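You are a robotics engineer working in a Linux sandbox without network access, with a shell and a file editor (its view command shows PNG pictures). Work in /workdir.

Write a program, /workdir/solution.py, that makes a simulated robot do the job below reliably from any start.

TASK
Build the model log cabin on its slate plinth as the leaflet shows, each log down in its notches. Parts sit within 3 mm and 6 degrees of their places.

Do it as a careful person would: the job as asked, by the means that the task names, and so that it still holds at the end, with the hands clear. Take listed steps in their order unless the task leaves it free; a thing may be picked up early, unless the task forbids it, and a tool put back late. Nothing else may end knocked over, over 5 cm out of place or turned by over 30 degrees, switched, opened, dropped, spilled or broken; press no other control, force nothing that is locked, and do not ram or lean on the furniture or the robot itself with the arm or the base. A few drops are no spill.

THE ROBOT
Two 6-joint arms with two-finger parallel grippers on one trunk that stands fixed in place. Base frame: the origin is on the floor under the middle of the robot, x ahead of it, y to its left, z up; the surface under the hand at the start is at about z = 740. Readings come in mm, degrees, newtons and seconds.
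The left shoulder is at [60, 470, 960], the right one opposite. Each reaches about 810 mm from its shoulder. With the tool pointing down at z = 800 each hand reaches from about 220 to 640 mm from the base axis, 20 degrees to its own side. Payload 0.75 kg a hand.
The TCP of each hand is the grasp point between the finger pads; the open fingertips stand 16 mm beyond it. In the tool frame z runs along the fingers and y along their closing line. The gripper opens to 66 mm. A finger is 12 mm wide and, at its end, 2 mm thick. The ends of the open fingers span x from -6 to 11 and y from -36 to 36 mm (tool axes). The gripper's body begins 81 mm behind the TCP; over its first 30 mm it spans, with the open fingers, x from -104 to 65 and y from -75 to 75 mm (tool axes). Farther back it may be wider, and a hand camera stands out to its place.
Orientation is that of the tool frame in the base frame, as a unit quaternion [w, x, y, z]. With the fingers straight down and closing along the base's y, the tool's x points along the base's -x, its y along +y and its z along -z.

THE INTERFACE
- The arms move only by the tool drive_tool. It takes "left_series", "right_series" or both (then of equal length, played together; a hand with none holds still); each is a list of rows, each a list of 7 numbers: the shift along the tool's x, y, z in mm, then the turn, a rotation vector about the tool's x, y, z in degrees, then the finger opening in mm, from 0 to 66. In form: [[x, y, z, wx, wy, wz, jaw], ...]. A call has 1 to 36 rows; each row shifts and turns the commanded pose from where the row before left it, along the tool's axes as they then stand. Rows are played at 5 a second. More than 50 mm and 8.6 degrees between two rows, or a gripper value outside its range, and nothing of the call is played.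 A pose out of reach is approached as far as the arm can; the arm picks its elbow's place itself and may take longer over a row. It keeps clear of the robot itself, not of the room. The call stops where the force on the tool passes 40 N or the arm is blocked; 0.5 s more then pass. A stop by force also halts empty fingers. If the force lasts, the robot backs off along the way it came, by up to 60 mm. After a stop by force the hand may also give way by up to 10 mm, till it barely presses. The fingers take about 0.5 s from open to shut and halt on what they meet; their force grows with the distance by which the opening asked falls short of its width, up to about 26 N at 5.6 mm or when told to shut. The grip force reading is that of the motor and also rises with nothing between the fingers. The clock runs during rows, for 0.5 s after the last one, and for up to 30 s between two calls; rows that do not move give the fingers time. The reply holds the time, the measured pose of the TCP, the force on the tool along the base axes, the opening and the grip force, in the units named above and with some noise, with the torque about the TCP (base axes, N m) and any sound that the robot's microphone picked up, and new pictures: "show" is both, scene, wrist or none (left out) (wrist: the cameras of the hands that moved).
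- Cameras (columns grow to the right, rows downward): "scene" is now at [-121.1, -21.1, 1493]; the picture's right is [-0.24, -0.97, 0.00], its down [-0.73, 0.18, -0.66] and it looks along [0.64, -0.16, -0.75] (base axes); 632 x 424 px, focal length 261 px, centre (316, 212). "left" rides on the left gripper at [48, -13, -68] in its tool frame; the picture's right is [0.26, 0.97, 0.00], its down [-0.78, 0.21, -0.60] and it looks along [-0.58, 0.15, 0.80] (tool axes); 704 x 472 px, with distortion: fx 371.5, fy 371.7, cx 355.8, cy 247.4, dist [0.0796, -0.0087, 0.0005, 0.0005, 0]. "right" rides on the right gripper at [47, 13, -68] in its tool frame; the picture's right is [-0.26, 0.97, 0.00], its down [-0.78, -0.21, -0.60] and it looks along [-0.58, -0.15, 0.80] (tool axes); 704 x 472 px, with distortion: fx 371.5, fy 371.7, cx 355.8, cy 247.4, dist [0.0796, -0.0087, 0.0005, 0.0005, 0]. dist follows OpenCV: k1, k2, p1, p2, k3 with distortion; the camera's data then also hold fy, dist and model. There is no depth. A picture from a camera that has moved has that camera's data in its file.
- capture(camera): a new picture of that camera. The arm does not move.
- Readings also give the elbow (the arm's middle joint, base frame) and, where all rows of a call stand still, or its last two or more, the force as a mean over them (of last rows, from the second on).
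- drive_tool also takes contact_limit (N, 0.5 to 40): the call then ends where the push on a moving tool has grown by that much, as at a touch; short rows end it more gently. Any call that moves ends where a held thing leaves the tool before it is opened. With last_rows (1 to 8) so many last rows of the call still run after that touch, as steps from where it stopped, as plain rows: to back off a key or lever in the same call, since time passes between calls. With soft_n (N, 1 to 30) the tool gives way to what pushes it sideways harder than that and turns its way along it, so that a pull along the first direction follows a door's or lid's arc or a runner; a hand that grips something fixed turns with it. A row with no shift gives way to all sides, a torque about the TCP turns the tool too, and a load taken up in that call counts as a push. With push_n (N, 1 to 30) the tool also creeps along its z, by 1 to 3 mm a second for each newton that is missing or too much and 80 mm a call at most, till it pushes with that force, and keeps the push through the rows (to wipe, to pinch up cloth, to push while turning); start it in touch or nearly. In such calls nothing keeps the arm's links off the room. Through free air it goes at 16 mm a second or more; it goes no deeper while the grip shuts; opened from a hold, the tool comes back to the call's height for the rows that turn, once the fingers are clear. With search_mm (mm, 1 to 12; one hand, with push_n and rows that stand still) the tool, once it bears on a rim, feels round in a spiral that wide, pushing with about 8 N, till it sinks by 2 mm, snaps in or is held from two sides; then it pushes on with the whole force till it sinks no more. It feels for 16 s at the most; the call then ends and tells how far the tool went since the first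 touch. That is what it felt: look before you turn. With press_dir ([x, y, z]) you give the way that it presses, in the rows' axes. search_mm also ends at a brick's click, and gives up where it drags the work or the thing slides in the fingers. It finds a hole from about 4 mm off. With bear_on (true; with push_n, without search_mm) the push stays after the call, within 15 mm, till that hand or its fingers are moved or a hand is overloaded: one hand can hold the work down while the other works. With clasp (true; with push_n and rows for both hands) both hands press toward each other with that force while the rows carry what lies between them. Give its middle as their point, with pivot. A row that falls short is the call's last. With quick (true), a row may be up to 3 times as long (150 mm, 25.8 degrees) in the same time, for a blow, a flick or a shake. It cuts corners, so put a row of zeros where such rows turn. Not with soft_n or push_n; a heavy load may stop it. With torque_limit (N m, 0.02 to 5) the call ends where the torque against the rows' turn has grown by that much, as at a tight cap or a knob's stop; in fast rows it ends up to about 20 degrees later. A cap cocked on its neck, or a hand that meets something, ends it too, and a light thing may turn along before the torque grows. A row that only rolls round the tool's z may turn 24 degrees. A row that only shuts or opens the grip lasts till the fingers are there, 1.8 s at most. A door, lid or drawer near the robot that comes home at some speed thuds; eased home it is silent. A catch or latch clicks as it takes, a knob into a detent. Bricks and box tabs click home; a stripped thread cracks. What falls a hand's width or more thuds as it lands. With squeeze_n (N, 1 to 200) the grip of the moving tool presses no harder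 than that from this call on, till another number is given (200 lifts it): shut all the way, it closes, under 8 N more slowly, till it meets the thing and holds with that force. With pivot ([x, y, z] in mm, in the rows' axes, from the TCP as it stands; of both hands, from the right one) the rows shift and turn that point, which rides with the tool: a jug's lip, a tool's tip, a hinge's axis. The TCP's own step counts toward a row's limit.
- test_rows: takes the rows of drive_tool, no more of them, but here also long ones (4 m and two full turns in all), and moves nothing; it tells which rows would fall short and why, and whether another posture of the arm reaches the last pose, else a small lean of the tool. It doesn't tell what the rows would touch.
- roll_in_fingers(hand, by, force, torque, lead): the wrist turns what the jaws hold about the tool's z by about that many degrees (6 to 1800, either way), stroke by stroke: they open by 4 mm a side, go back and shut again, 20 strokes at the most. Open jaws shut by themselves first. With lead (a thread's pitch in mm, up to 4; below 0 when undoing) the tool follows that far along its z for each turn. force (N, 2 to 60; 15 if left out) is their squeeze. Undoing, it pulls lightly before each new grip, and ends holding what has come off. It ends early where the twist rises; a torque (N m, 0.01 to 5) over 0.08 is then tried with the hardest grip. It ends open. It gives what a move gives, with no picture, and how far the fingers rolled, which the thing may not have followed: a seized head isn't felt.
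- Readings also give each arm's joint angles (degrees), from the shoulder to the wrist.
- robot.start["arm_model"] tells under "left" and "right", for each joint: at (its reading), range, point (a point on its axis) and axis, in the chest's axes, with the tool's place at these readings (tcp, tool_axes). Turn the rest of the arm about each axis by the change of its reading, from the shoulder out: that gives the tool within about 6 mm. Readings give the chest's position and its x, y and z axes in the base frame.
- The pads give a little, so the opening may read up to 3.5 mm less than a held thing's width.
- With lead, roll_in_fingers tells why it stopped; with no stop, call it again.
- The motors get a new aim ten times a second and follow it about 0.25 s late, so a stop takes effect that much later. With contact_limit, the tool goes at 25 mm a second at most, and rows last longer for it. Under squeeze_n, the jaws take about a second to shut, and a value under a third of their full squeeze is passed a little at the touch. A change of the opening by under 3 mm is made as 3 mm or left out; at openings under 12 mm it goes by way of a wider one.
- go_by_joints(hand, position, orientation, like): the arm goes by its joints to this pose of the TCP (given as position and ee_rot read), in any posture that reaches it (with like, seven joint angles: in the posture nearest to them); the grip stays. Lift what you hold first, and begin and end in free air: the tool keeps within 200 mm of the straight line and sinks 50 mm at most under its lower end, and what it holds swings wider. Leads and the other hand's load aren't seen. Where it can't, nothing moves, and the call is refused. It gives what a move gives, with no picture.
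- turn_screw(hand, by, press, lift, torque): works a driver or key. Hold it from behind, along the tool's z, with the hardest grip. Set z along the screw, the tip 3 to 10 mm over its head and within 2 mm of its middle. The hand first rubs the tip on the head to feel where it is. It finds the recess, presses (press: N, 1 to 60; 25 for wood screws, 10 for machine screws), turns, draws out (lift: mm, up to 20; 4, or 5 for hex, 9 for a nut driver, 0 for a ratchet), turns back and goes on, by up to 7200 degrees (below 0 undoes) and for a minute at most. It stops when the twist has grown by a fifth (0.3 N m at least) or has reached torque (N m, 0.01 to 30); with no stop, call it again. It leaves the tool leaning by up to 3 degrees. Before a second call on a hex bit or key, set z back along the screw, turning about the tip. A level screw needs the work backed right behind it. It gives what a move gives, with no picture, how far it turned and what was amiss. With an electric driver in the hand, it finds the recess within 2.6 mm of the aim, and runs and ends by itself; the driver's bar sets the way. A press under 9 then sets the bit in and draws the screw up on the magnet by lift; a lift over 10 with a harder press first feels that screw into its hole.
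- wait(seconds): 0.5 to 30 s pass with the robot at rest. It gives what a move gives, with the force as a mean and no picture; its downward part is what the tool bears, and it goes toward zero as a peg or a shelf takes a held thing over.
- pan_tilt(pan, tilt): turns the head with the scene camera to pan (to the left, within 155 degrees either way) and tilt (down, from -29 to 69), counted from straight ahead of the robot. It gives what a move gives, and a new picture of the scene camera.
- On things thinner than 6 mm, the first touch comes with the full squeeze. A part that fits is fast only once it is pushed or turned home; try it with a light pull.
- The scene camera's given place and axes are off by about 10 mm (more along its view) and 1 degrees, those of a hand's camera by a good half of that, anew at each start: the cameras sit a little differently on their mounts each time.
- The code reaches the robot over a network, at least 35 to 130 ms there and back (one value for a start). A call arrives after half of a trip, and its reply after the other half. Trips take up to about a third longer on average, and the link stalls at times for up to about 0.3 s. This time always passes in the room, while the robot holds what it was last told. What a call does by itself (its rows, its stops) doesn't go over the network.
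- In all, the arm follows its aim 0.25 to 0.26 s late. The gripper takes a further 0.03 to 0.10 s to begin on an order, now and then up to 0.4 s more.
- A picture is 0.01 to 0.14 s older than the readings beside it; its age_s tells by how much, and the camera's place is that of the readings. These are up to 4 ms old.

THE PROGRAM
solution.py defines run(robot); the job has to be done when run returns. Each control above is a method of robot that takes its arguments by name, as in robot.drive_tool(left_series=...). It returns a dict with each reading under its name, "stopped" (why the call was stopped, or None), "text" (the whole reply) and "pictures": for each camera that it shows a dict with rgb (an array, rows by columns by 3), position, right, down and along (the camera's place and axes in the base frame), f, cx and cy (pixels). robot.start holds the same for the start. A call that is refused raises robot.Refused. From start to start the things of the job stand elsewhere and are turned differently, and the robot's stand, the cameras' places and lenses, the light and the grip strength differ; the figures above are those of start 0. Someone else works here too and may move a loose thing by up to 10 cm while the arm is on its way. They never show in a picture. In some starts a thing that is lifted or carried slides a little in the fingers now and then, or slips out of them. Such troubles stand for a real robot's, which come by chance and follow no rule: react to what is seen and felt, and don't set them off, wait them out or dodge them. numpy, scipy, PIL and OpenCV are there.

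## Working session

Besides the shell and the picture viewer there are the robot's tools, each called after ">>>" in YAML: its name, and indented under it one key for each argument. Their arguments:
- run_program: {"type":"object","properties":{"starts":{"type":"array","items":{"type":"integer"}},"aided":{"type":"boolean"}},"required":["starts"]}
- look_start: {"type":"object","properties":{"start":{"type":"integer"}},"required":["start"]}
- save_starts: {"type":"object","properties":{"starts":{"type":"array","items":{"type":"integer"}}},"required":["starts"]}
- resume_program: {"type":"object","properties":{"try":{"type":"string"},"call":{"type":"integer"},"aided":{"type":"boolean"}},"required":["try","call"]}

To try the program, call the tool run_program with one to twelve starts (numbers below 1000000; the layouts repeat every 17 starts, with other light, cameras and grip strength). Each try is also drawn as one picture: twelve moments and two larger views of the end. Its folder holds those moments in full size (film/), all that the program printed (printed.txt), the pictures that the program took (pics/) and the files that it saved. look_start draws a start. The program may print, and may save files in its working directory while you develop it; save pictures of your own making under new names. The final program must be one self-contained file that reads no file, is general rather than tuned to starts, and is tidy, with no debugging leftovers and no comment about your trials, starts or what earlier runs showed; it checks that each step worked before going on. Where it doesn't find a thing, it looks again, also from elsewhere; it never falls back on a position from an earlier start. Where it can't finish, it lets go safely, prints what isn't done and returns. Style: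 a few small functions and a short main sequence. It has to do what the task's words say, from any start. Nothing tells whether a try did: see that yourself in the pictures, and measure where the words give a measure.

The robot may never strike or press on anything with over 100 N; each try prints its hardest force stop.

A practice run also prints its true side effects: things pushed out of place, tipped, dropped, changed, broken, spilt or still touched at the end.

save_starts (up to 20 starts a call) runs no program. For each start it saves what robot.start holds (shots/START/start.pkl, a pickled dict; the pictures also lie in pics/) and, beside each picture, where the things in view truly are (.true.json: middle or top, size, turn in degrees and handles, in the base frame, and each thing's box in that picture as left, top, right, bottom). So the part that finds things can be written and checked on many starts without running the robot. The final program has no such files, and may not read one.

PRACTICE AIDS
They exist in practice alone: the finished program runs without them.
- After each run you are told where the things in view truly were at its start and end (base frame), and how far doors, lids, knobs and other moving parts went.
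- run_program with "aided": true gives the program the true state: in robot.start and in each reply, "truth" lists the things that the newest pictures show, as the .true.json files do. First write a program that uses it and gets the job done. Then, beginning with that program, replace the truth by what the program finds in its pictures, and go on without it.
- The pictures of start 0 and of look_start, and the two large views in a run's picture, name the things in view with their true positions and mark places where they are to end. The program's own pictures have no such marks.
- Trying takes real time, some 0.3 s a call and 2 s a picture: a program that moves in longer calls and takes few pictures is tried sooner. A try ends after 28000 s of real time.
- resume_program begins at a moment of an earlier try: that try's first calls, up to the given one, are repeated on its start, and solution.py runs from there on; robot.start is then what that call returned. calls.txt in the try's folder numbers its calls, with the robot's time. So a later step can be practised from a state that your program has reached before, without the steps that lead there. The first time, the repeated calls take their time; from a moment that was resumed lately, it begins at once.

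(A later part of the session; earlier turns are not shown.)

View /workdir/dev/v.png

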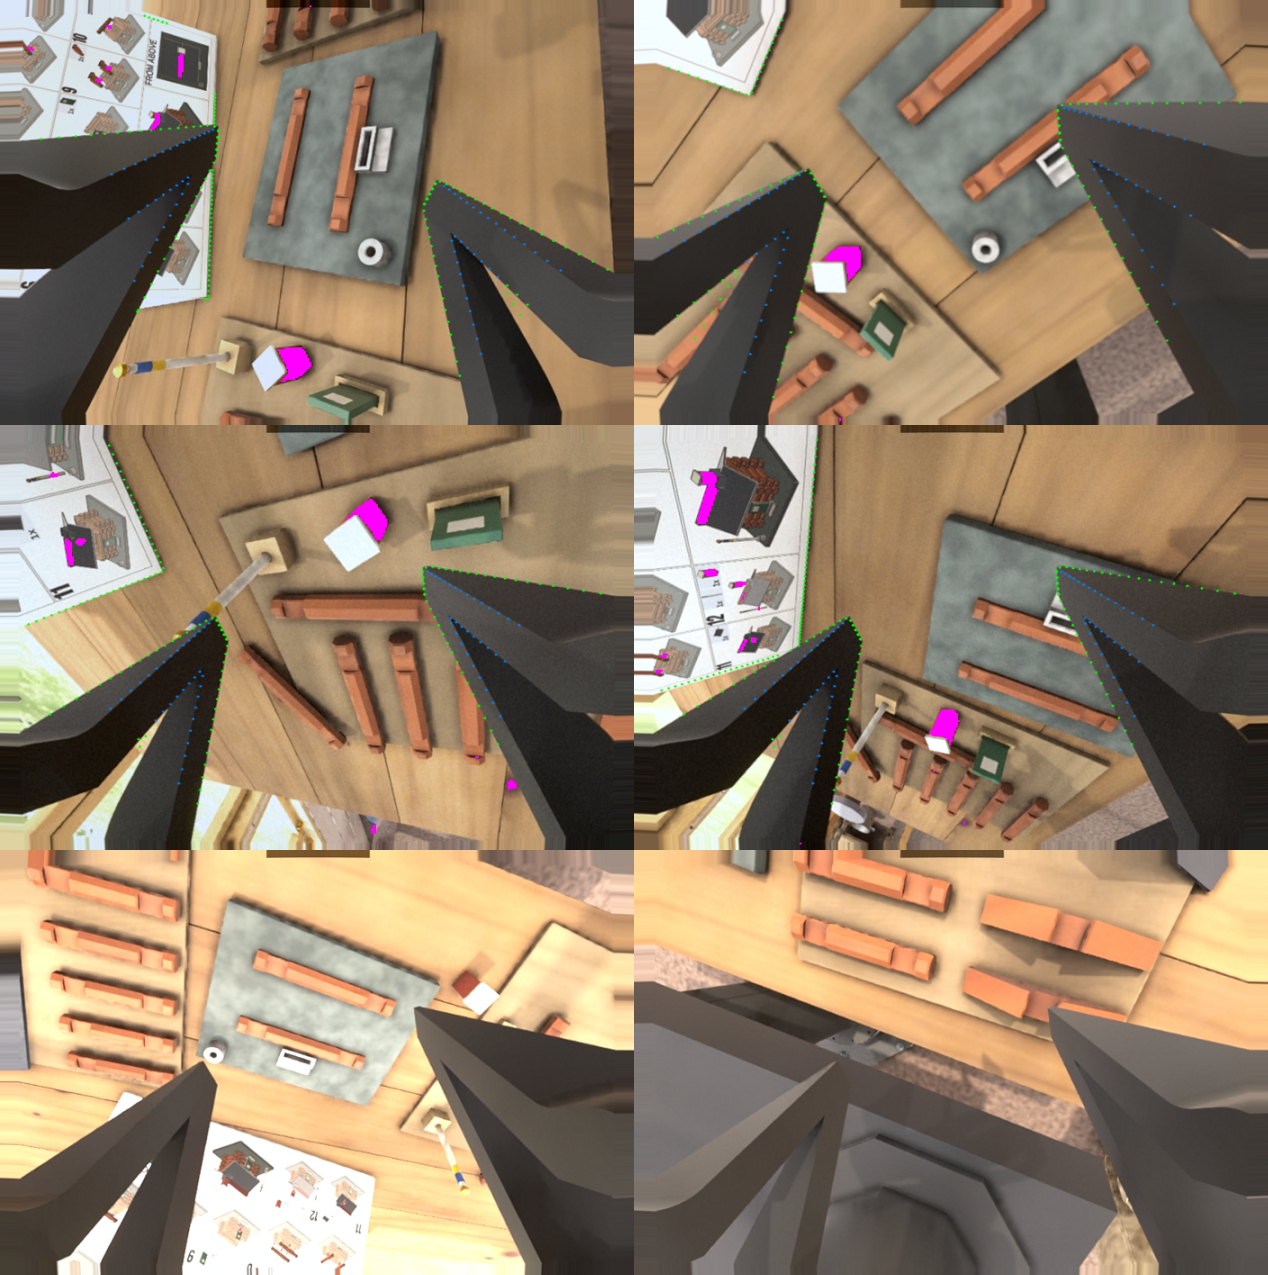

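```bash
cd /workdir/src && wc -l *.py && cat a_geometry.py b_parts.py
```

```text
   59 a_geometry.py
  210 b_parts.py
   15 build.py
  187 c_arm.py
  307 d_pictures.py
  126 e_bench.py
    5 ed.py
  222 f_finding.py
   94 g_planning.py
  218 h_skills.py
  146 i_main.py
   64 x_arm0.py
   34 x_exp4.py
   17 x_exp5.py
    9 x_exp6.py
   21 x_exp7.py
   33 x_exp8.py
    5 x_exp9.py
    9 x_fix16.py
    8 x_low.py
   10 x_near.py
   47 x_rec.py
 1846 total
"""Builds the model log cabin from the parts on the table, guided by the hand cameras. Units: mm and degrees."""
import itertools
from collections import namedtuple
from contextlib import suppress
from functools import cache, cached_property, reduce

import cv2
import numpy as np
from numpy.linalg import inv, norm
from scipy.linalg import block_diag
from scipy.spatial import ConvexHull
from scipy.spatial.distance import cdist
from scipy.spatial.transform import Rotation

X, Y, Z = np.eye(3)


class Failed(Exception):
    """A step did not work."""


# ---------------------------------------------------------------- geometry

def unit(v):
    return v / np.maximum(norm(v, axis=-1, keepdims=True), 1e-9)


def rot(v):
    return Rotation.from_rotvec(np.radians(v).reshape(-1, 3)).as_matrix().reshape(np.shape(v) + (3,))


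def pose(p=(0, 0, 0), R=np.eye(3)):
    T = np.zeros(np.broadcast_shapes(np.shape(p)[:-1], R.shape[:-2]) + (4, 4))
    T[..., :3, :3], T[..., :3, 3], T[..., 3, 3] = R, p, 1
    return T


def turn(v):
    return pose(R=rot(v))


def apply(T, p):
    return np.asarray(p) @ np.swapaxes(T[..., :3, :3], -1, -2) + (T[..., None, :3, 3] if np.ndim(p) > 1 else T[..., :3, 3])


def nudge(T, d):
    """T shifted by d[:3] and turned by d[3:6] about its own origin."""
    return pose(T[..., :3, 3] + d[..., :3], rot(d[..., 3:6]) @ T[..., :3, :3])


def offset(A, B):
    """The nudge that takes B to A."""
    R = A[..., :3, :3] @ np.swapaxes(B[..., :3, :3], -1, -2)
    return np.concatenate([A[..., :3, 3] - B[..., :3, 3], Rotation.from_matrix(R).as_rotvec(degrees=True)], -1)


def meet(eye, rays, height):
    """Where rays from the eye come down to a height."""
    return eye + rays * ((height - eye[2]) / np.minimum(rays[..., 2], -1e-3))[..., None]


# ---------------------------------------------------------------- the kit

TABLE = 740.
FLOORS = TABLE + np.array([0, 9.3, 16.2])  # the table, the trays and the slate
WOOD, LOG, SLATE, WHITE, PAPER, GREY, PALE, RED, GREEN, GOLD, BLUE, BLACK, MASK = range(13)
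# For each paint: log(red / green), log(green / blue), the spread of these, and its usual brightness.
PAINT = np.array([[.22, .32, .07, 150], [.48, .33, .09, 130], [-.05, .03, .05, 105], [.02, .03, .05, 200],
                  [.02, .01, .05, 210], [-.02, -.04, .05, 100], [-.02, -.02, .05, 130], [.72, .17, .13, 90],
                  [-.3, .25, .1, 85], [.2, 1., .3, 140], [-.4, -.55, .25, 80], [.02, .03, .15, 35],
                  [.02, .03, .15, 35]], np.float32)
PAD = np.array([3.3, 0, 9.])  # where a part sits between the fingers, in the tool frame


class Shape:
    """A union of painted convex pieces, each given by its corners."""

    def __init__(self, pieces):
        self.pieces = [(paint, ConvexHull(corners)) for paint, corners in pieces]
        self.paints = np.array([paint for paint, _ in pieces])
        self.corners = np.vstack([corners for _, corners in pieces])
        self.low, self.high = self.corners.min(0), self.corners.max(0)
        self.size = norm(self.high - self.low)
        self.faces = [h.equations[np.unique(h.equations.round(3) + 0., axis=0, return_index=True)[1]]
                      for _, h in self.pieces]
        self.starts = np.cumsum([0] + [len(f) for f in self.faces[:-1]])
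        self.planes = np.vstack(self.faces).astype(np.float32)

    def distances(self, p):
        """How far the points lie outside each piece."""
        return np.maximum.reduceat(p @ self.planes[:, :3].T + self.planes[:, 3], self.starts, 1)

    def paint_at(self, p):
        d = self.distances(p)
        return np.where(d.min(1) < 1e-3, self.paints[d.argmin(1)], -1)

    @cached_property
    def edges(self):
        """Points along the edges that can show, and the edges' directions there."""
        points, ways = [], []
        for (_, hull), faces in zip(self.pieces, self.faces):
            on = np.abs(hull.points @ faces[:, :3].T + faces[:, 3]) < 1e-3
            for i, j in zip(*np.nonzero(np.triu(on.T.astype(int) @ on, 1) > 1)):
                a, b = max(itertools.combinations(hull.points[on[:, i] & on[:, j]], 2), key=lambda e: norm(e[0] - e[1]))
                n = int(min(norm(b - a) / 2 + .4, 12 + norm(b - a) / 8))
                points += [a + (b - a) * (s + .5) / n for s in range(n)]
                ways += [unit(b - a)] * n
        points, ways = np.array(points), np.array(ways)
        side = .2 * unit(np.cross(ways, [.31, .57, .76]))
        ring = np.array([self.paint_at(points + np.cos(t) * side + np.sin(t) * np.cross(ways, side))
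                         for t in np.arange(24) * np.pi / 12])
        air = (ring < 0).sum(0)
        shows = (air > 0) & ((air != 12) | (np.where(ring < 0, 99, ring).min(0) != ring.max(0)))
        return points[shows], ways[shows]

    @cached_property
    def skin(self):
        """Points spread over the surface in random order, with their normals and paints."""
        rng = np.random.default_rng(0)
        corners = np.vstack([h.points[h.simplices] for _, h in self.pieces])
        normals = np.vstack([h.equations[:, :3] for _, h in self.pieces])
        paints = np.concatenate([[paint] * len(h.simplices) for paint, h in self.pieces])
        area = norm(np.cross(corners[:, 1] - corners[:, 0], corners[:, 2] - corners[:, 0]), axis=1)
        share = area / np.sqrt(np.bincount(paints, area)[paints]) * (paints != MASK)
        k = rng.choice(len(area), 4000, p=share / share.sum())
        points = np.einsum('nk,nkc->nc', rng.dirichlet([.7] * 3, len(k)), corners[k])
        bare = np.flatnonzero(self.paint_at(points + .3 * normals[k]) < 0)[:600]
        return points[bare], normals[k[bare]], paints[k[bare]]

    def cast(self, T, rays):
        """Depth, paint and normal of the first surface on each ray; T is the pose in the camera's frame."""
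        normals = (self.planes[:, :3] @ T[:3, :3].T).astype(np.float32)
        slope = rays.astype(np.float32) @ normals.T + np.float32(1e-12)
        t = (normals @ T[:3, 3] - self.planes[:, 3]).astype(np.float32) / slope
        front = np.where(slope < 0, t, -np.inf)
        enter = np.maximum.reduceat(front, self.starts, 1)
        leave = np.minimum.reduceat(np.where(slope < 0, np.inf, t), self.starts, 1)
        enter[(enter > leave) | (enter < 0)] = np.inf
        depth = enter.min(1)
        return depth, self.paints[enter.argmin(1)], normals[(front == depth[:, None]).argmax(1)]


class Kind(Shape):
    """A sort of thing: how many there are, the paint it is spotted by, the ways it can rest and the turns that leave it
    looking the same, how it can be gripped, and how deep it goes into its seat."""

    def __init__(self, name, count, paint, pieces, rests=(), alike=(), grips=(), entry=0):
        super().__init__(pieces)
        self.name, self.count, self.paint, self.grips, self.entry = name, count, paint, grips, entry
        self.rests, self.alike = rot([0 * Z, *rests]), turn([0 * Z, *alike])
        if grips:
            tools, self.widths, self.costs = map(np.array, zip(*grips))
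            self.tools = self.alike[:, None] @ tools


def grips(points, width, leans, about=(0, 0, 0), cost=0.):
    """Tool pose in a part's frame, width and cost of grips from above that close along y, lean about that line and are
    then turned by about."""
    return [(pose(point, rot(about) @ rot(lean * Y) @ rot(spin * Z) @ rot(180 * Y)) @ pose(-PAD), width, cost)
            for point in points for lean in leans for spin in (0, 180)]


def box(x, y, z):
    return np.array(list(itertools.product(*[v if np.ndim(v) else (-v, v) for v in (x, y, z)])), float)


def lathe(radii, heights):
    return np.array([(r * np.cos(t), r * np.sin(t), z) for r, z in np.broadcast(radii, heights)
                     for t in np.arange(12) * np.pi / 6])


def frame(paint, outer, inner, z, at=(0, 0, 0)):
    walls = box(outer[0], (inner[1], outer[1]), z), box((inner[0], outer[0]), inner[1], z)
    return [(paint, wall * [s, s, 1] + at) for wall in walls for s in (1, -1)]


def between_notches(half, notch):
    return (-half, -notch - 10.6), (10.6 - notch, notch - 10.6), (notch + 10.6, half)


def log(half, notch, at=(0, 0, 0)):
    ribs = [np.vstack([box(x, 8.85, [s * 5.]), box(x, 4.5, [s * 9.35])])
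            for x in between_notches(half, notch) for s in (1, -1)]
    return [(LOG, piece + at) for piece in [np.vstack([box(half, 9.85, 4), box(half, 8.85, 5)]), *ribs]]


def log_kind(name, count, half, notch):
    holds = [grip for x in (0, notch - 21, 21 - notch) for roll in (0, 45, 90, 135) for lean in range(-30, 31, 15)
             for grip in grips([rot(roll * X) @ (x, 0, abs(lean) / 10)], 19.7, [lean], roll * X, 3 * (x != 0) + (lean / 25) ** 2)]
    return Kind(name, count, LOG, log(half, notch), [45 * X, 90 * X, 135 * X], [180 * X, 180 * Y, 180 * Z], holds, 4.4)


def gable():
    feet = [box(x, 9.65, (0, 4.3)) for x in between_notches(62.5, 40.15)]
    side = np.vstack([box([10.8], 9.65, (4.3, 44.7)), box([62.5], 9.65, (4.3, 13.5))])
    return [(LOG, piece) for piece in [box(10.8, 9.65, (4.3, 28.9)), side, side * [-1, 1, 1], *feet]]


def roof():
    side = np.vstack([box(90.2, [0], (43.9, 47.9)), box(90.2, [70.2], [4.3]), box(90.2, [68.5], [0])])
    return [(GREY, side), (GREY, side * [1, -1, 1]), (RED, box((-90, 31.8), 5.7, (43.9, 62.8))),
            (PALE, box(11.5, 11.5, (38, 50)) + 52 * X), *frame(PALE, (16.1, 16.1), (11.5, 11.5), (38, 60.8), 52 * X)]


def flagpole():
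    bands = (WHITE, 0, 92.1), (GOLD, 92.1, 103.7), (BLUE, 103.7, 116.3), (WHITE, 116.3, 124)
    ball = np.radians(range(-75, 76, 30))
    return [(paint, lathe(4.15, z)) for paint, *z in bands] + [(GOLD, lathe(4.9 * np.cos(ball), 126.9 + 4.9 * np.sin(ball)))]


def plinth():
    return [(SLATE, box(120, (-107.2, 82.6), (3.5, 16.2))), *log(80, 58, (0, 40.15, SILL)), *log(80, 58, (0, -40.15, SILL)),
            (WHITE, lathe(11.2, (16.2, 34.8)) + SOCKET), (BLACK, lathe(4.4, (34, 34.82)) + SOCKET),
            *frame(WHITE, (21.5, 7.7), (17.5, 3.5), (16.2, 26.6), SLOT), (WHITE, box(21.4, (-80.6, -66.4), (16.2, 21.6)))]


def finger(side, gap=0):
    def section(z, back, strut):
        middle, half, face = 3.61 - .077 * (16 - z), 4.8 + .282 * (16 - z), .1 * (15 - z)
        return box((middle + strut * half, middle + strut * (half - 9.6)), (face, back), [z])
    struts = [(BLACK, np.vstack([section(z, back, s) for z, back in ((15.64, 2.1), (-29.85, 21.75), (-42, 26.2))]))
              for s in (1, -1)]
    knuckle = np.vstack([box((-x, x), (2, 28), [z]) for x, z in ((21, -36), (30, -46), (34, -55), (34, -66), (28, -82))])
    return [(paint, (piece + gap / 2 * Y) * [1, side, 1]) for paint, piece in [*struts, (MASK, knuckle)]]


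# The plinth's frame lies on the table under the middle of the cabin; the door faces -y.
SILL, COURSE, SOCKET, SLOT = 16.65, 9.95, np.array([-97.1, -84.4, 0]), np.array([0, -58.7, 0])
PLINTH = Kind('plinth', 1, SLATE, plinth())
LEAFLET = Kind('leaflet', 1, PAPER, [(PAPER, np.vstack([box((0, 3), 210, [0]), box((148, 151), 210, [259])])),
                                     (MASK, np.vstack([box((3, 178), 210, [0]), box([151], 210, [259])]))])
LONG = log_kind('long log', 7, 80, 58)
SHORT = log_kind('short log', 6, 62.5, 40.15)
GABLE = Kind('gable', 2, LOG, gable(), [90 * X], [180 * Z], entry=4.4,
             grips=grips([19 * Z], 19.3, range(-30, 31, 15)) + grips([14.5 * Z], 28.9, [0], 90 * X, cost=3)
             + grips([(32, 0, 17), (-32, 0, 17)], 19.3, range(0, 360, 30), cost=3))
ROOF = Kind('roof', 1, RED, roof(), entry=5, grips=grips([(2, 0, 56)], 11.4, range(-30, 31, 15)))
DOOR = Kind('door', 1, GREEN, [(GREEN, box(16.7, 2.86, (0, 57.5))), (WHITE, box(9.3, 2.9, (35, 51)))], [90 * X], [180 * Z],
            entry=9.3, grips=grips([48 * Z], 33.4, range(-60, 61, 10), 90 * Z) + grips([(0, 4.5, 40)], 33.4, [90], 90 * Z, 3)
            + grips([50 * Z], 5.7, range(-60, 61, 20)) + grips([10 * Z], 5.7, range(90, 271, 30), cost=2))
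CHIMNEY = Kind('chimney', 1, RED, [(RED, box(10.9, 10.9, (0, 43.5))), (WHITE, box(13, 13, (43.5, 47)))], [87 * X],
               [a * Z for a in (90, 180, 270)], entry=10.5,
               grips=grips([44 * Z], 26, range(-90, 91, 15)) + grips([12 * Z], 21.8, range(60, 301, 30), cost=2))
FLAGPOLE = Kind('flagpole', 1, BLUE, flagpole(), [90 * X], [a * Z for a in range(20, 360, 20)], entry=17.5,
                grips=grips([108 * Z], 8.2, range(0, 121, 15)) + grips([70 * Z], 8.2, range(30, 121, 15)))
STANDS = {DOOR: Kind('door holder', 0, WOOD, frame(MASK, (22.8, 8.7), (19, 5), (0, 10.2))),
          FLAGPOLE: Kind('pole holder', 0, WOOD, frame(MASK, (14, 14), (5, 5), (0, 19.5)))}
KINDS = [PLINTH, LEAFLET, ROOF, CHIMNEY, DOOR, FLAGPOLE, GABLE, LONG, SHORT]
FINGERS = {side: Shape(finger(side)) for side in (1, -1)}
PALM = Shape([(BLACK, box(38, 75, (-112, -81))), (BLACK, box((-104, 65), 32, (-230, -81)))])


Step = namedtuple('Step', 'kind seat bearers')


def leaflet_steps():
    """The parts in the leaflet's order, each with its pose in the plinth's frame and the steps that it rests on."""
    steps, eaves = [], SILL + 6 * COURSE + .8
    for course in range(1, 7):
        z, below = SILL + course * COURSE, range(len(steps))[-2:]
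        steps += [Step(SHORT, pose((58 * s, 0, z), rot(90 * Z)), below) if course % 2
                  else Step(LONG, pose((0, 40.15 * s, z)), below) for s in (1, -1)]
    return steps + [Step(DOOR, pose(SLOT + 17.6 * Z), ()),
                    *(Step(GABLE, pose((x, 0, eaves), rot(90 * Z)), (10, 11)) for x in (58, -58)),
                    Step(LONG, pose((eaves + 33.65) * Z), (13, 14)), Step(ROOF, pose((eaves + 8.9) * Z), (13, 14, 15)),
                    Step(CHIMNEY, pose((52, 0, eaves + 59)), (16,)), Step(FLAGPOLE, pose(SOCKET + 17.3 * Z), ())]


STEPS = leaflet_steps()
```

```bash
cd /workdir/src && cat d_pictures.py
```

```text
# ---------------------------------------------------------------- pictures

TINTS = unit(np.exp(PAINT[:, [0, 0, 1]] * [1, 0, -1]))
STEADY = [.5, .5, .5, .15, .15, .15]  # how far a calibrated camera may be from where it is reckoned
ARM_DOUBT = [15, 15, 15, 1, 1, 1, .1, 3, 3, 3, 3, 3, .3, .3, .3, .4, .4, .3]
RANDOM = np.random.default_rng(0)


class Thing:
    """Something on the table, at pose T."""

    def __init__(self, kind, T):
        self.kind, self.T, self.error = kind, T, np.zeros(6)

    @property
    def middle(self):
        return apply(self.T, (self.kind.low + self.kind.high) / 2)

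    def distance(self, points, far=60):
        """How far the points are from it; beyond far, only roughly."""
        p = apply(inv(self.T), points).astype(np.float32)
        d = reduce(np.maximum, np.moveaxis(np.maximum(self.kind.low - p, p - self.kind.high), -1, 0))
        d[d < far] = np.maximum(d[d < far], self.kind.distances(p[d < far]).min(1))
        return d

    def clearance(self, centres, radii):
        return (self.distance(centres, radii + 15) - radii).min(-1)


def camera_pose(picture):
    axes = np.array([picture['right'], picture['down'], picture['along']]).T
    return pose(picture['position'], Rotation.from_matrix(axes).as_matrix())


def hues(rgb):
    level = np.log(np.maximum(rgb, 0) + 4)
    return level[..., :2] - level[..., 1:]


def white_balance(rgb):
    """Gains for red, green and blue that give the table, the trays, the logs and the slate their usual colours."""
    rgb = rgb[(rgb[..., 0] > 70) & (rgb[..., 0] < 245)]
    hue, casts = hues(rgb), np.arange(-.2, .2, .005)
    counts = [np.histogram2d(*(hue - usual).T, casts)[0] for usual in (PAINT[WOOD, :2], (.155, .248), (.45, .315), (-.06, .045))]
    score = sum(weight * np.log(cv2.GaussianBlur(n, (0, 0), 2) + len(hue) / 1e5) for weight, n in zip((2, 1, 1, 1), counts))
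    tint = casts[np.array(np.unravel_index(score.argmax(), score.shape))] + .0025
    gains, wood = np.exp([-tint[0], 0, tint[1]]), norm(hue - tint - PAINT[WOOD, :2], axis=1) < .12
    return (gains * PAINT[WOOD, 3] / np.median(rgb[wood, 0] * gains[0])).astype(np.float32)


def cast(scene, rays):
    """Depth, paint and normal of what the rays meet first among (shape, pose in the camera's frame) pairs."""
    depth, paint, normal = np.full(len(rays), 1e4), np.full(len(rays), WOOD), np.zeros((len(rays), 3))
    for shape, T in scene:
        corners = apply(T, shape.corners)
        flat = corners[:, :2] / np.maximum(corners[:, 2:], .1)
        k = np.flatnonzero(((rays[:, :2] > flat.min(0)) & (rays[:, :2] < flat.max(0))).all(1))
        if len(k) and corners[:, 2].max() > 5:
            d, m, n = shape.cast(T, rays[k])
            nearer = d < depth[k]
            depth[k[nearer]], paint[k[nearer]], normal[k[nearer]] = d[nearer], m[nearer], n[nearer]
    return depth, paint, normal


class View:
    """A hand camera's picture without its distortion and colour cast. error is how far the camera was from where it
    is reckoned, and by how many pixels outlines look swollen."""

    def __init__(self, picture, arm, other):
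        self.arm, self.q, self.tool, self.load, self.error = arm, arm.q, arm.pose, arm.load, np.zeros(7)
        self.f, self.centre = np.array([picture['f'], picture['fy']]), np.array([picture['cx'], picture['cy']]) - .5
        self.size = picture['rgb'].shape[1::-1]
        K = np.c_[np.diag([*self.f, 0])[:, :2], [*self.centre, 1]]
        maps = cv2.initUndistortRectifyMap(K, np.array(picture['dist']), None, K, self.size, cv2.CV_32F)
        self.rgb = cv2.remap(picture['rgb'] * arm.balance, *maps, cv2.INTER_CUBIC, borderMode=cv2.BORDER_REPLICATE)
        inside = cv2.remap(np.ones(self.size[::-1], np.uint8), *maps, cv2.INTER_NEAREST)
        self.valid = cv2.erode(inside, np.ones((9, 9)), borderValue=0) > 0
        self.fingers, self.neighbour = ([Thing(FINGERS[s], a.pose @ pose(s * a.gap / 2 * Y)) for s in FINGERS]
                                        for a in (arm, other))
        self.neighbour.append(Thing(PALM, other.pose))

    @property
    def T(self):
        return nudge(self.arm.camera(self.q, self.arm.error), self.error)

    def rides(self, thing):
        return thing is self.load or thing in self.fingers

    def scene(self, things):
        """Shape and pose in the camera's frame for these things and for the hands."""
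        into = inv(self.T), inv(self.tool @ self.arm.eye)
        return {t: (t.kind, into[self.rides(t)] @ t.T) for t in [*things, *self.fingers, *self.neighbour]}

    def pixels(self, p):
        return p[..., :2] / np.maximum(p[..., 2:], 1e-3) * self.f + self.centre

    def rays(self, uv):
        return np.c_[(uv - self.centre) / self.f, np.ones(len(uv))]

    def at(self, image, uv):
        """Looks pixels up in an image that covers the picture at any scale."""
        k = np.clip((uv + .5) * (image.shape[1] / self.size[0]), 0, [image.shape[1] - 1, image.shape[0] - 1]).astype(int)
        return image[k[..., 1], k[..., 0]]

    @cached_property
    def likeness(self):
        """For each pixel, at half scale, the paints that it could show, as bits."""
        rgb = cv2.resize(cv2.GaussianBlur(self.rgb, (0, 0), .8), None, fx=.5, fy=.5, interpolation=cv2.INTER_AREA)
        off = norm(hues(rgb)[..., None, :] - PAINT[:, :2], axis=-1) / PAINT[:, 2]
        cost = off ** 2 / 2 + 2 * np.log(PAINT[:, 2])
        light = rgb.max(2, keepdims=True) / PAINT[:, 3]
        like = (cost < cost[..., :BLACK].min(2, keepdims=True) + 1.5) & (off < 4) & (light > .25)
        like[..., [WHITE, PAPER]] &= light[..., [WHITE, PAPER]] > .6
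        like[..., [SLATE, GREY]] &= light[..., [SLATE, GREY]] < 1.5
        like[..., PAPER] = cv2.morphologyEx(like[..., PAPER].astype(np.uint8), cv2.MORPH_CLOSE, np.ones((25, 25)))
        like[..., BLACK] = light[..., BLACK] < 2
        return like @ (1 << np.arange(len(PAINT)))

    def outline(self, thing, scene):
        """Where the thing's edges should show: points in the camera's frame, outward normals in the picture, and the
        paints inside and outside."""
        shape, T = scene[thing]
        points, ways = apply(T, shape.edges[0]), shape.edges[1] @ T[:3, :3].T
        k = np.flatnonzero((points[:, 2] > 20) & (points[:, 2] < 520) & self.at(self.valid, self.pixels(points)))
        k = k[cast(scene.values() if len(k) else [], points[k] / points[k, 2:])[0] > points[k, 2] - .5]
        points, uv = points[k], self.pixels(points[k])
        along = self.pixels(points + ways[k]) - uv
        out = unit(along[:, ::-1] * [1, -1])
        probes = cast(scene.values() if len(k) else [], self.rays(np.vstack([uv + s * out for s in (-.3, .3, -2.5, 2.5)])))
        depth, paint, normal = (np.array(np.split(a, 4)) for a in probes)
        same = paint[0] == paint[1]
        level = (normal[[0, 0, 1]] * normal[[1, 2, 3]]).sum(2) > .8
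        faint = same & (level[0] & (np.abs(depth[0] - depth[1]) < 4) | ~level[1] | ~level[2])
        good = (~faint & (paint[:2] == paint[2:]).all(0) & (paint != MASK).all(0)
                & (norm(along, axis=1) * points[:, 2] > .3 * self.f[0]))
        flip = depth[1] < depth[0]
        out[flip] *= -1
        return points[good], out[good], *np.where(flip, paint[1::-1], paint[:2])[:, good]

    def edges(self, uv, out, inner, outer, reach):
        """The best edges between these paints along each normal: offsets in pixels and merits from 0 to 1."""
        steps = np.arange(-reach - 4, reach + 5.)
        line, across = uv[:, None] + steps[:, None] * out[:, None], out[:, None, ::-1] * [1, -1]
        rgb = sum(cv2.remap(self.rgb, (line + s * across).astype(np.float32), None, cv2.INTER_LINEAR,
                            borderMode=cv2.BORDER_REPLICATE) for s in (-1.3, 0, 1.3)) / 3
        tint = TINTS[inner] - TINTS[outer] * (TINTS[inner] * TINTS[outer]).sum(1, keepdims=True)
        by_hue = ((norm(tint, axis=1) > .08) & (inner != BLACK) & (outer != BLACK))[:, None]
        axis = np.where(by_hue, tint / np.maximum((tint ** 2).sum(1, keepdims=True), 1e-6), 3 ** -.5)
        signal = np.einsum('nsc,nc->ns', rgb, axis)
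        inside, outside = (rgb[:, :-6] + rgb[:, 1:-5]) / 2, (rgb[:, 5:-1] + rgb[:, 6:]) / 2
        light = np.maximum(norm(inside, axis=2), norm(outside, axis=2) * ~by_hue)
        drop, contrast = signal[:, 2:-4] - signal[:, 4:-2], np.log(PAINT[inner, 3:] / PAINT[outer, 3:])
        drop = np.where(by_hue, drop, np.where(np.abs(contrast) > .8, drop * np.sign(contrast), np.abs(drop)))
        strength = (np.maximum(drop, 0) / (light + 30) / np.where(by_hue, .25, .08)) ** 2
        like = [np.exp(-((hues(side) - PAINT[m, None, :2]) ** 2).sum(2) / (8 * PAINT[m, 2:3] ** 2))
                for side, m in ((inside, inner), (outside, outer))]
        left, middle, right = drop[:, :-2], drop[:, 1:-1], drop[:, 2:]
        peak = (middle > left) & (middle >= right)
        merit = (strength / (1 + strength) * like[0] * (.2 + .8 * like[1]))[:, 1:-1] * peak
        offsets = steps[4:-4] + peak * .5 * (left - right) / np.minimum(left - 2 * middle + right, -1e-6)
        best = np.argsort(-merit, axis=1)[:, :4]
        return np.take_along_axis(offsets, best, 1), np.take_along_axis(merit, best, 1)


class Sighting:
    """The edges found near a thing's outline in one view, and how the outline moves with each unknown."""

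    def __init__(self, view, thing, scene, reach):
        points, out, inner, outer = view.outline(thing, scene)
        self.view, self.thing, self.clear = view, thing, inner != outer
        if self.clear.sum() < 4:
            return
        self.offsets, self.merits = view.edges(view.pixels(points), out, inner, outer, reach)
        self.offsets -= view.error[6] * self.clear[:, None]
        camera = thing.T @ inv(scene[thing][1])
        slope = out * view.f / points[:, 2:]
        slope = np.c_[slope, -(slope * points[:, :2]).sum(1) / points[:, 2]] @ camera[:3, :3].T
        own, seen = (np.c_[slope, np.radians(np.cross(apply(camera, points) - T[:3, 3], slope))] for T in (thing.T, camera))
        self.slopes = {thing: own, view: np.c_[-seen * (not view.rides(thing)), self.clear]}

    def match(self, expected, width):
        """Blends the edges near the expected offsets; returns the offsets found and how sure each is."""
        weights = self.merits * np.exp(-(self.offsets - expected[:, None]) ** 2 / (2 * width ** 2))
        total = weights.sum(1)
        return (weights * self.offsets).sum(1) / (total + 1e-9), total / (total + .15)


def doubt(spread, axes=np.eye(3)):
    """The weight matrix for errors of this spread; the first six are shifts along and turns about these axes."""
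    into = np.eye(len(spread))
    into[:6, :6] = np.kron(np.eye(2), axes)
    return into @ np.diag(np.power(spread, -2.)) @ into.T


def fit(views, things, unknowns, passes, only=None):
    """Corrects the unknowns (things, views or arms, each with its doubt) so that the things' outlines fall on edges in
    the views. Each pass is a series of ever narrower search widths. Returns the share of each outline found."""
    ends = np.cumsum([len(u.error) for u in unknowns])
    columns = {u: np.arange(end - len(u.error), end) for u, end in zip(unknowns, ends)}
    for thing in things:
        thing.error = np.zeros(6)
    for widths in passes:
        sightings = sight(views, things, only or things, int(2.5 * widths[0] + 2))
        for s in sightings:
            used = [u for u in s.slopes if u in unknowns]
            s.columns = np.concatenate([np.zeros(0, int), *(columns[u] for u in used)])
            s.J = np.hstack([np.zeros((len(s.clear), 0)), *(s.slopes[u] for u in used)])
        step = solve_edges(sightings, block_diag(*unknowns.values()), np.concatenate([u.error for u in unknowns]), widths)
        for u in unknowns:
            u.error = u.error + step[columns[u]]
            if isinstance(u, Thing):
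                u.T = nudge(u.T, step[columns[u]])
    found = {thing: [] for thing in things}
    for s in sightings:
        found[s.thing] += list(s.match(s.J @ step[s.columns], 1.5)[1][s.clear])
    return {thing: sum(sure) / max(len(sure), 20) for thing, sure in found.items()}


def sight(views, things, wanted, reach):
    sightings = []
    for view in views:
        scene, arm = view.scene(things), view.arm
        sway = 100 * offset(arm.camera(view.q, arm.error + .01 * np.eye(18)), arm.camera(view.q, arm.error))
        for s in (Sighting(view, thing, scene, reach) for thing in wanted):
            if s.clear.sum() >= 4:
                s.slopes[arm] = s.slopes[view][:, :6] @ sway.T
                sightings.append(s)
    return sightings


def solve_edges(sightings, prior, errors, widths):
    step = np.zeros(len(errors))
    for width in np.repeat(widths, 4):
        H, pull = prior.copy(), -prior @ errors
        for s in sightings:
            found, sure = s.match(s.J @ step[s.columns], width)
            weighted = s.J.T * sure * np.where(s.clear, 1, .3 * (width < 3)) / (2 * width) ** 2
            H[np.ix_(s.columns, s.columns)] += weighted @ s.J
            pull[s.columns] += weighted @ found
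        step = np.linalg.solve(H, pull)
    return step


def climb(score, poses, spreads):
    """Random search for the best-scoring pose: ever fewer of these poses are improved by ever smaller steps."""
    for k, spread in enumerate(spreads):
        best = poses[np.argsort(-score(poses))[:max(40 >> k, 3)]]
        tries = np.tile(best, (10 + 90 // len(best), 1, 1))
        steps = RANDOM.normal(0, .85, (len(tries), 6)) ** 3 * spread
        steps[:, :3] = steps[:, :1] * tries[:, :3, 0] + steps[:, 1:2] * np.cross(Z, tries[:, :3, 0]) + steps[:, 2:3] * Z
        tries[len(best):] = nudge(tries, steps)[len(best):]
        poses = tries[score(tries).reshape(-1, len(best)).argmax(0) * len(best) + np.arange(len(best))]
    return poses[score(poses).argmax()]


class Canvas:
    """A view's colours, set against what the known things would show there."""

    def __init__(self, view, things):
        self.view, self.T, self.eye = view, view.T, view.T[:3, 3]
        grid = np.dstack(np.meshgrid(*(np.arange(.5, n, 4) for n in view.size)))
        self.rays, self.likeness = view.rays(grid.reshape(-1, 2)), view.at(view.likeness, grid)
        depth, paint, _ = cast(view.scene(things).values(), self.rays)
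        self.depth, self.paint = depth.reshape(grid.shape[:2]) * view.at(view.valid, grid), paint.reshape(grid.shape[:2])

    def cover(self, thing):
        """The cells in which a new thing would show, with its depth and paint there."""
        depth, paint, _ = cast([(thing.kind, inv(self.T) @ thing.T)], self.rays)
        nearer = depth < self.depth.ravel()
        return nearer.reshape(self.depth.shape), depth[nearer], paint[nearer]

    def add(self, thing):
        cells, depth, paint = self.cover(thing)
        self.depth[cells], self.paint[cells] = depth, paint

    def gain(self, thing):
        """For each paint, the number of cells that a new thing would account for, less those that speak against it."""
        cells, _, paint = self.cover(thing)
        return np.bincount(paint, np.where(self.likeness[cells] >> paint & 1, self.paint[cells] != paint, -1), len(PAINT))

    def blobs(self, paint):
        """Patches of this paint over the work area that nothing known accounts for, each as rays in the base frame."""
        rays = self.rays @ self.T[:3, :3].T
        spots = meet(self.eye, rays, TABLE + 30)
        ahead = (rays[:, 2] < -.2) & (spots[:, 0] > 170) & (spots[:, 0] < 800) & (np.abs(spots[:, 1]) < 850)
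        known = (self.paint == paint) | (self.paint == PAPER) | (self.depth < 110)
        free = (cv2.dilate(known.astype(np.uint8), np.ones((3, 3))) == 0) & ahead.reshape(known.shape)
        count, labels = cv2.connectedComponents((free & self.likeness >> paint).astype(np.uint8), connectivity=4)
        return [rays[labels.ravel() == k] for k in 1 + np.argsort(-np.bincount(labels.ravel(), minlength=count)[1:])[:8]]

    def prospect(self, place):
        """How well the surroundings of a place show."""
        p = apply(inv(self.T), place + np.vstack([lathe(20, [0]), lathe(60, [0])]))
        return np.mean((self.view.at(self.depth, self.view.pixels(p)) > np.abs(p[:, 2] - 30)) * 100 / norm(p, axis=1))

    def votes(self, kind, poses):
        """A quick stand-in for gain, for many poses of a kind at once."""
        points, normals, paints = (a[:120] for a in kind.skin)
        T = (inv(self.T) @ poses).astype(np.float32)
        p = apply(T, points)
        uv = self.view.pixels(p)
        facing = np.maximum(-(unit(p) * (normals @ np.swapaxes(T[:, :3, :3], 1, 2))).sum(2), 0)
        facing *= ((p[..., 2] > 10) & (p[..., 2] < self.view.at(self.depth, uv) + 6)) / np.maximum(p[..., 2] / 300, 1) ** 2
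        right = self.view.at(self.view.likeness, uv) >> paints & 1
        return (facing * np.where(right, self.view.at(self.paint, uv) != paints, -1)).sum(1)
```

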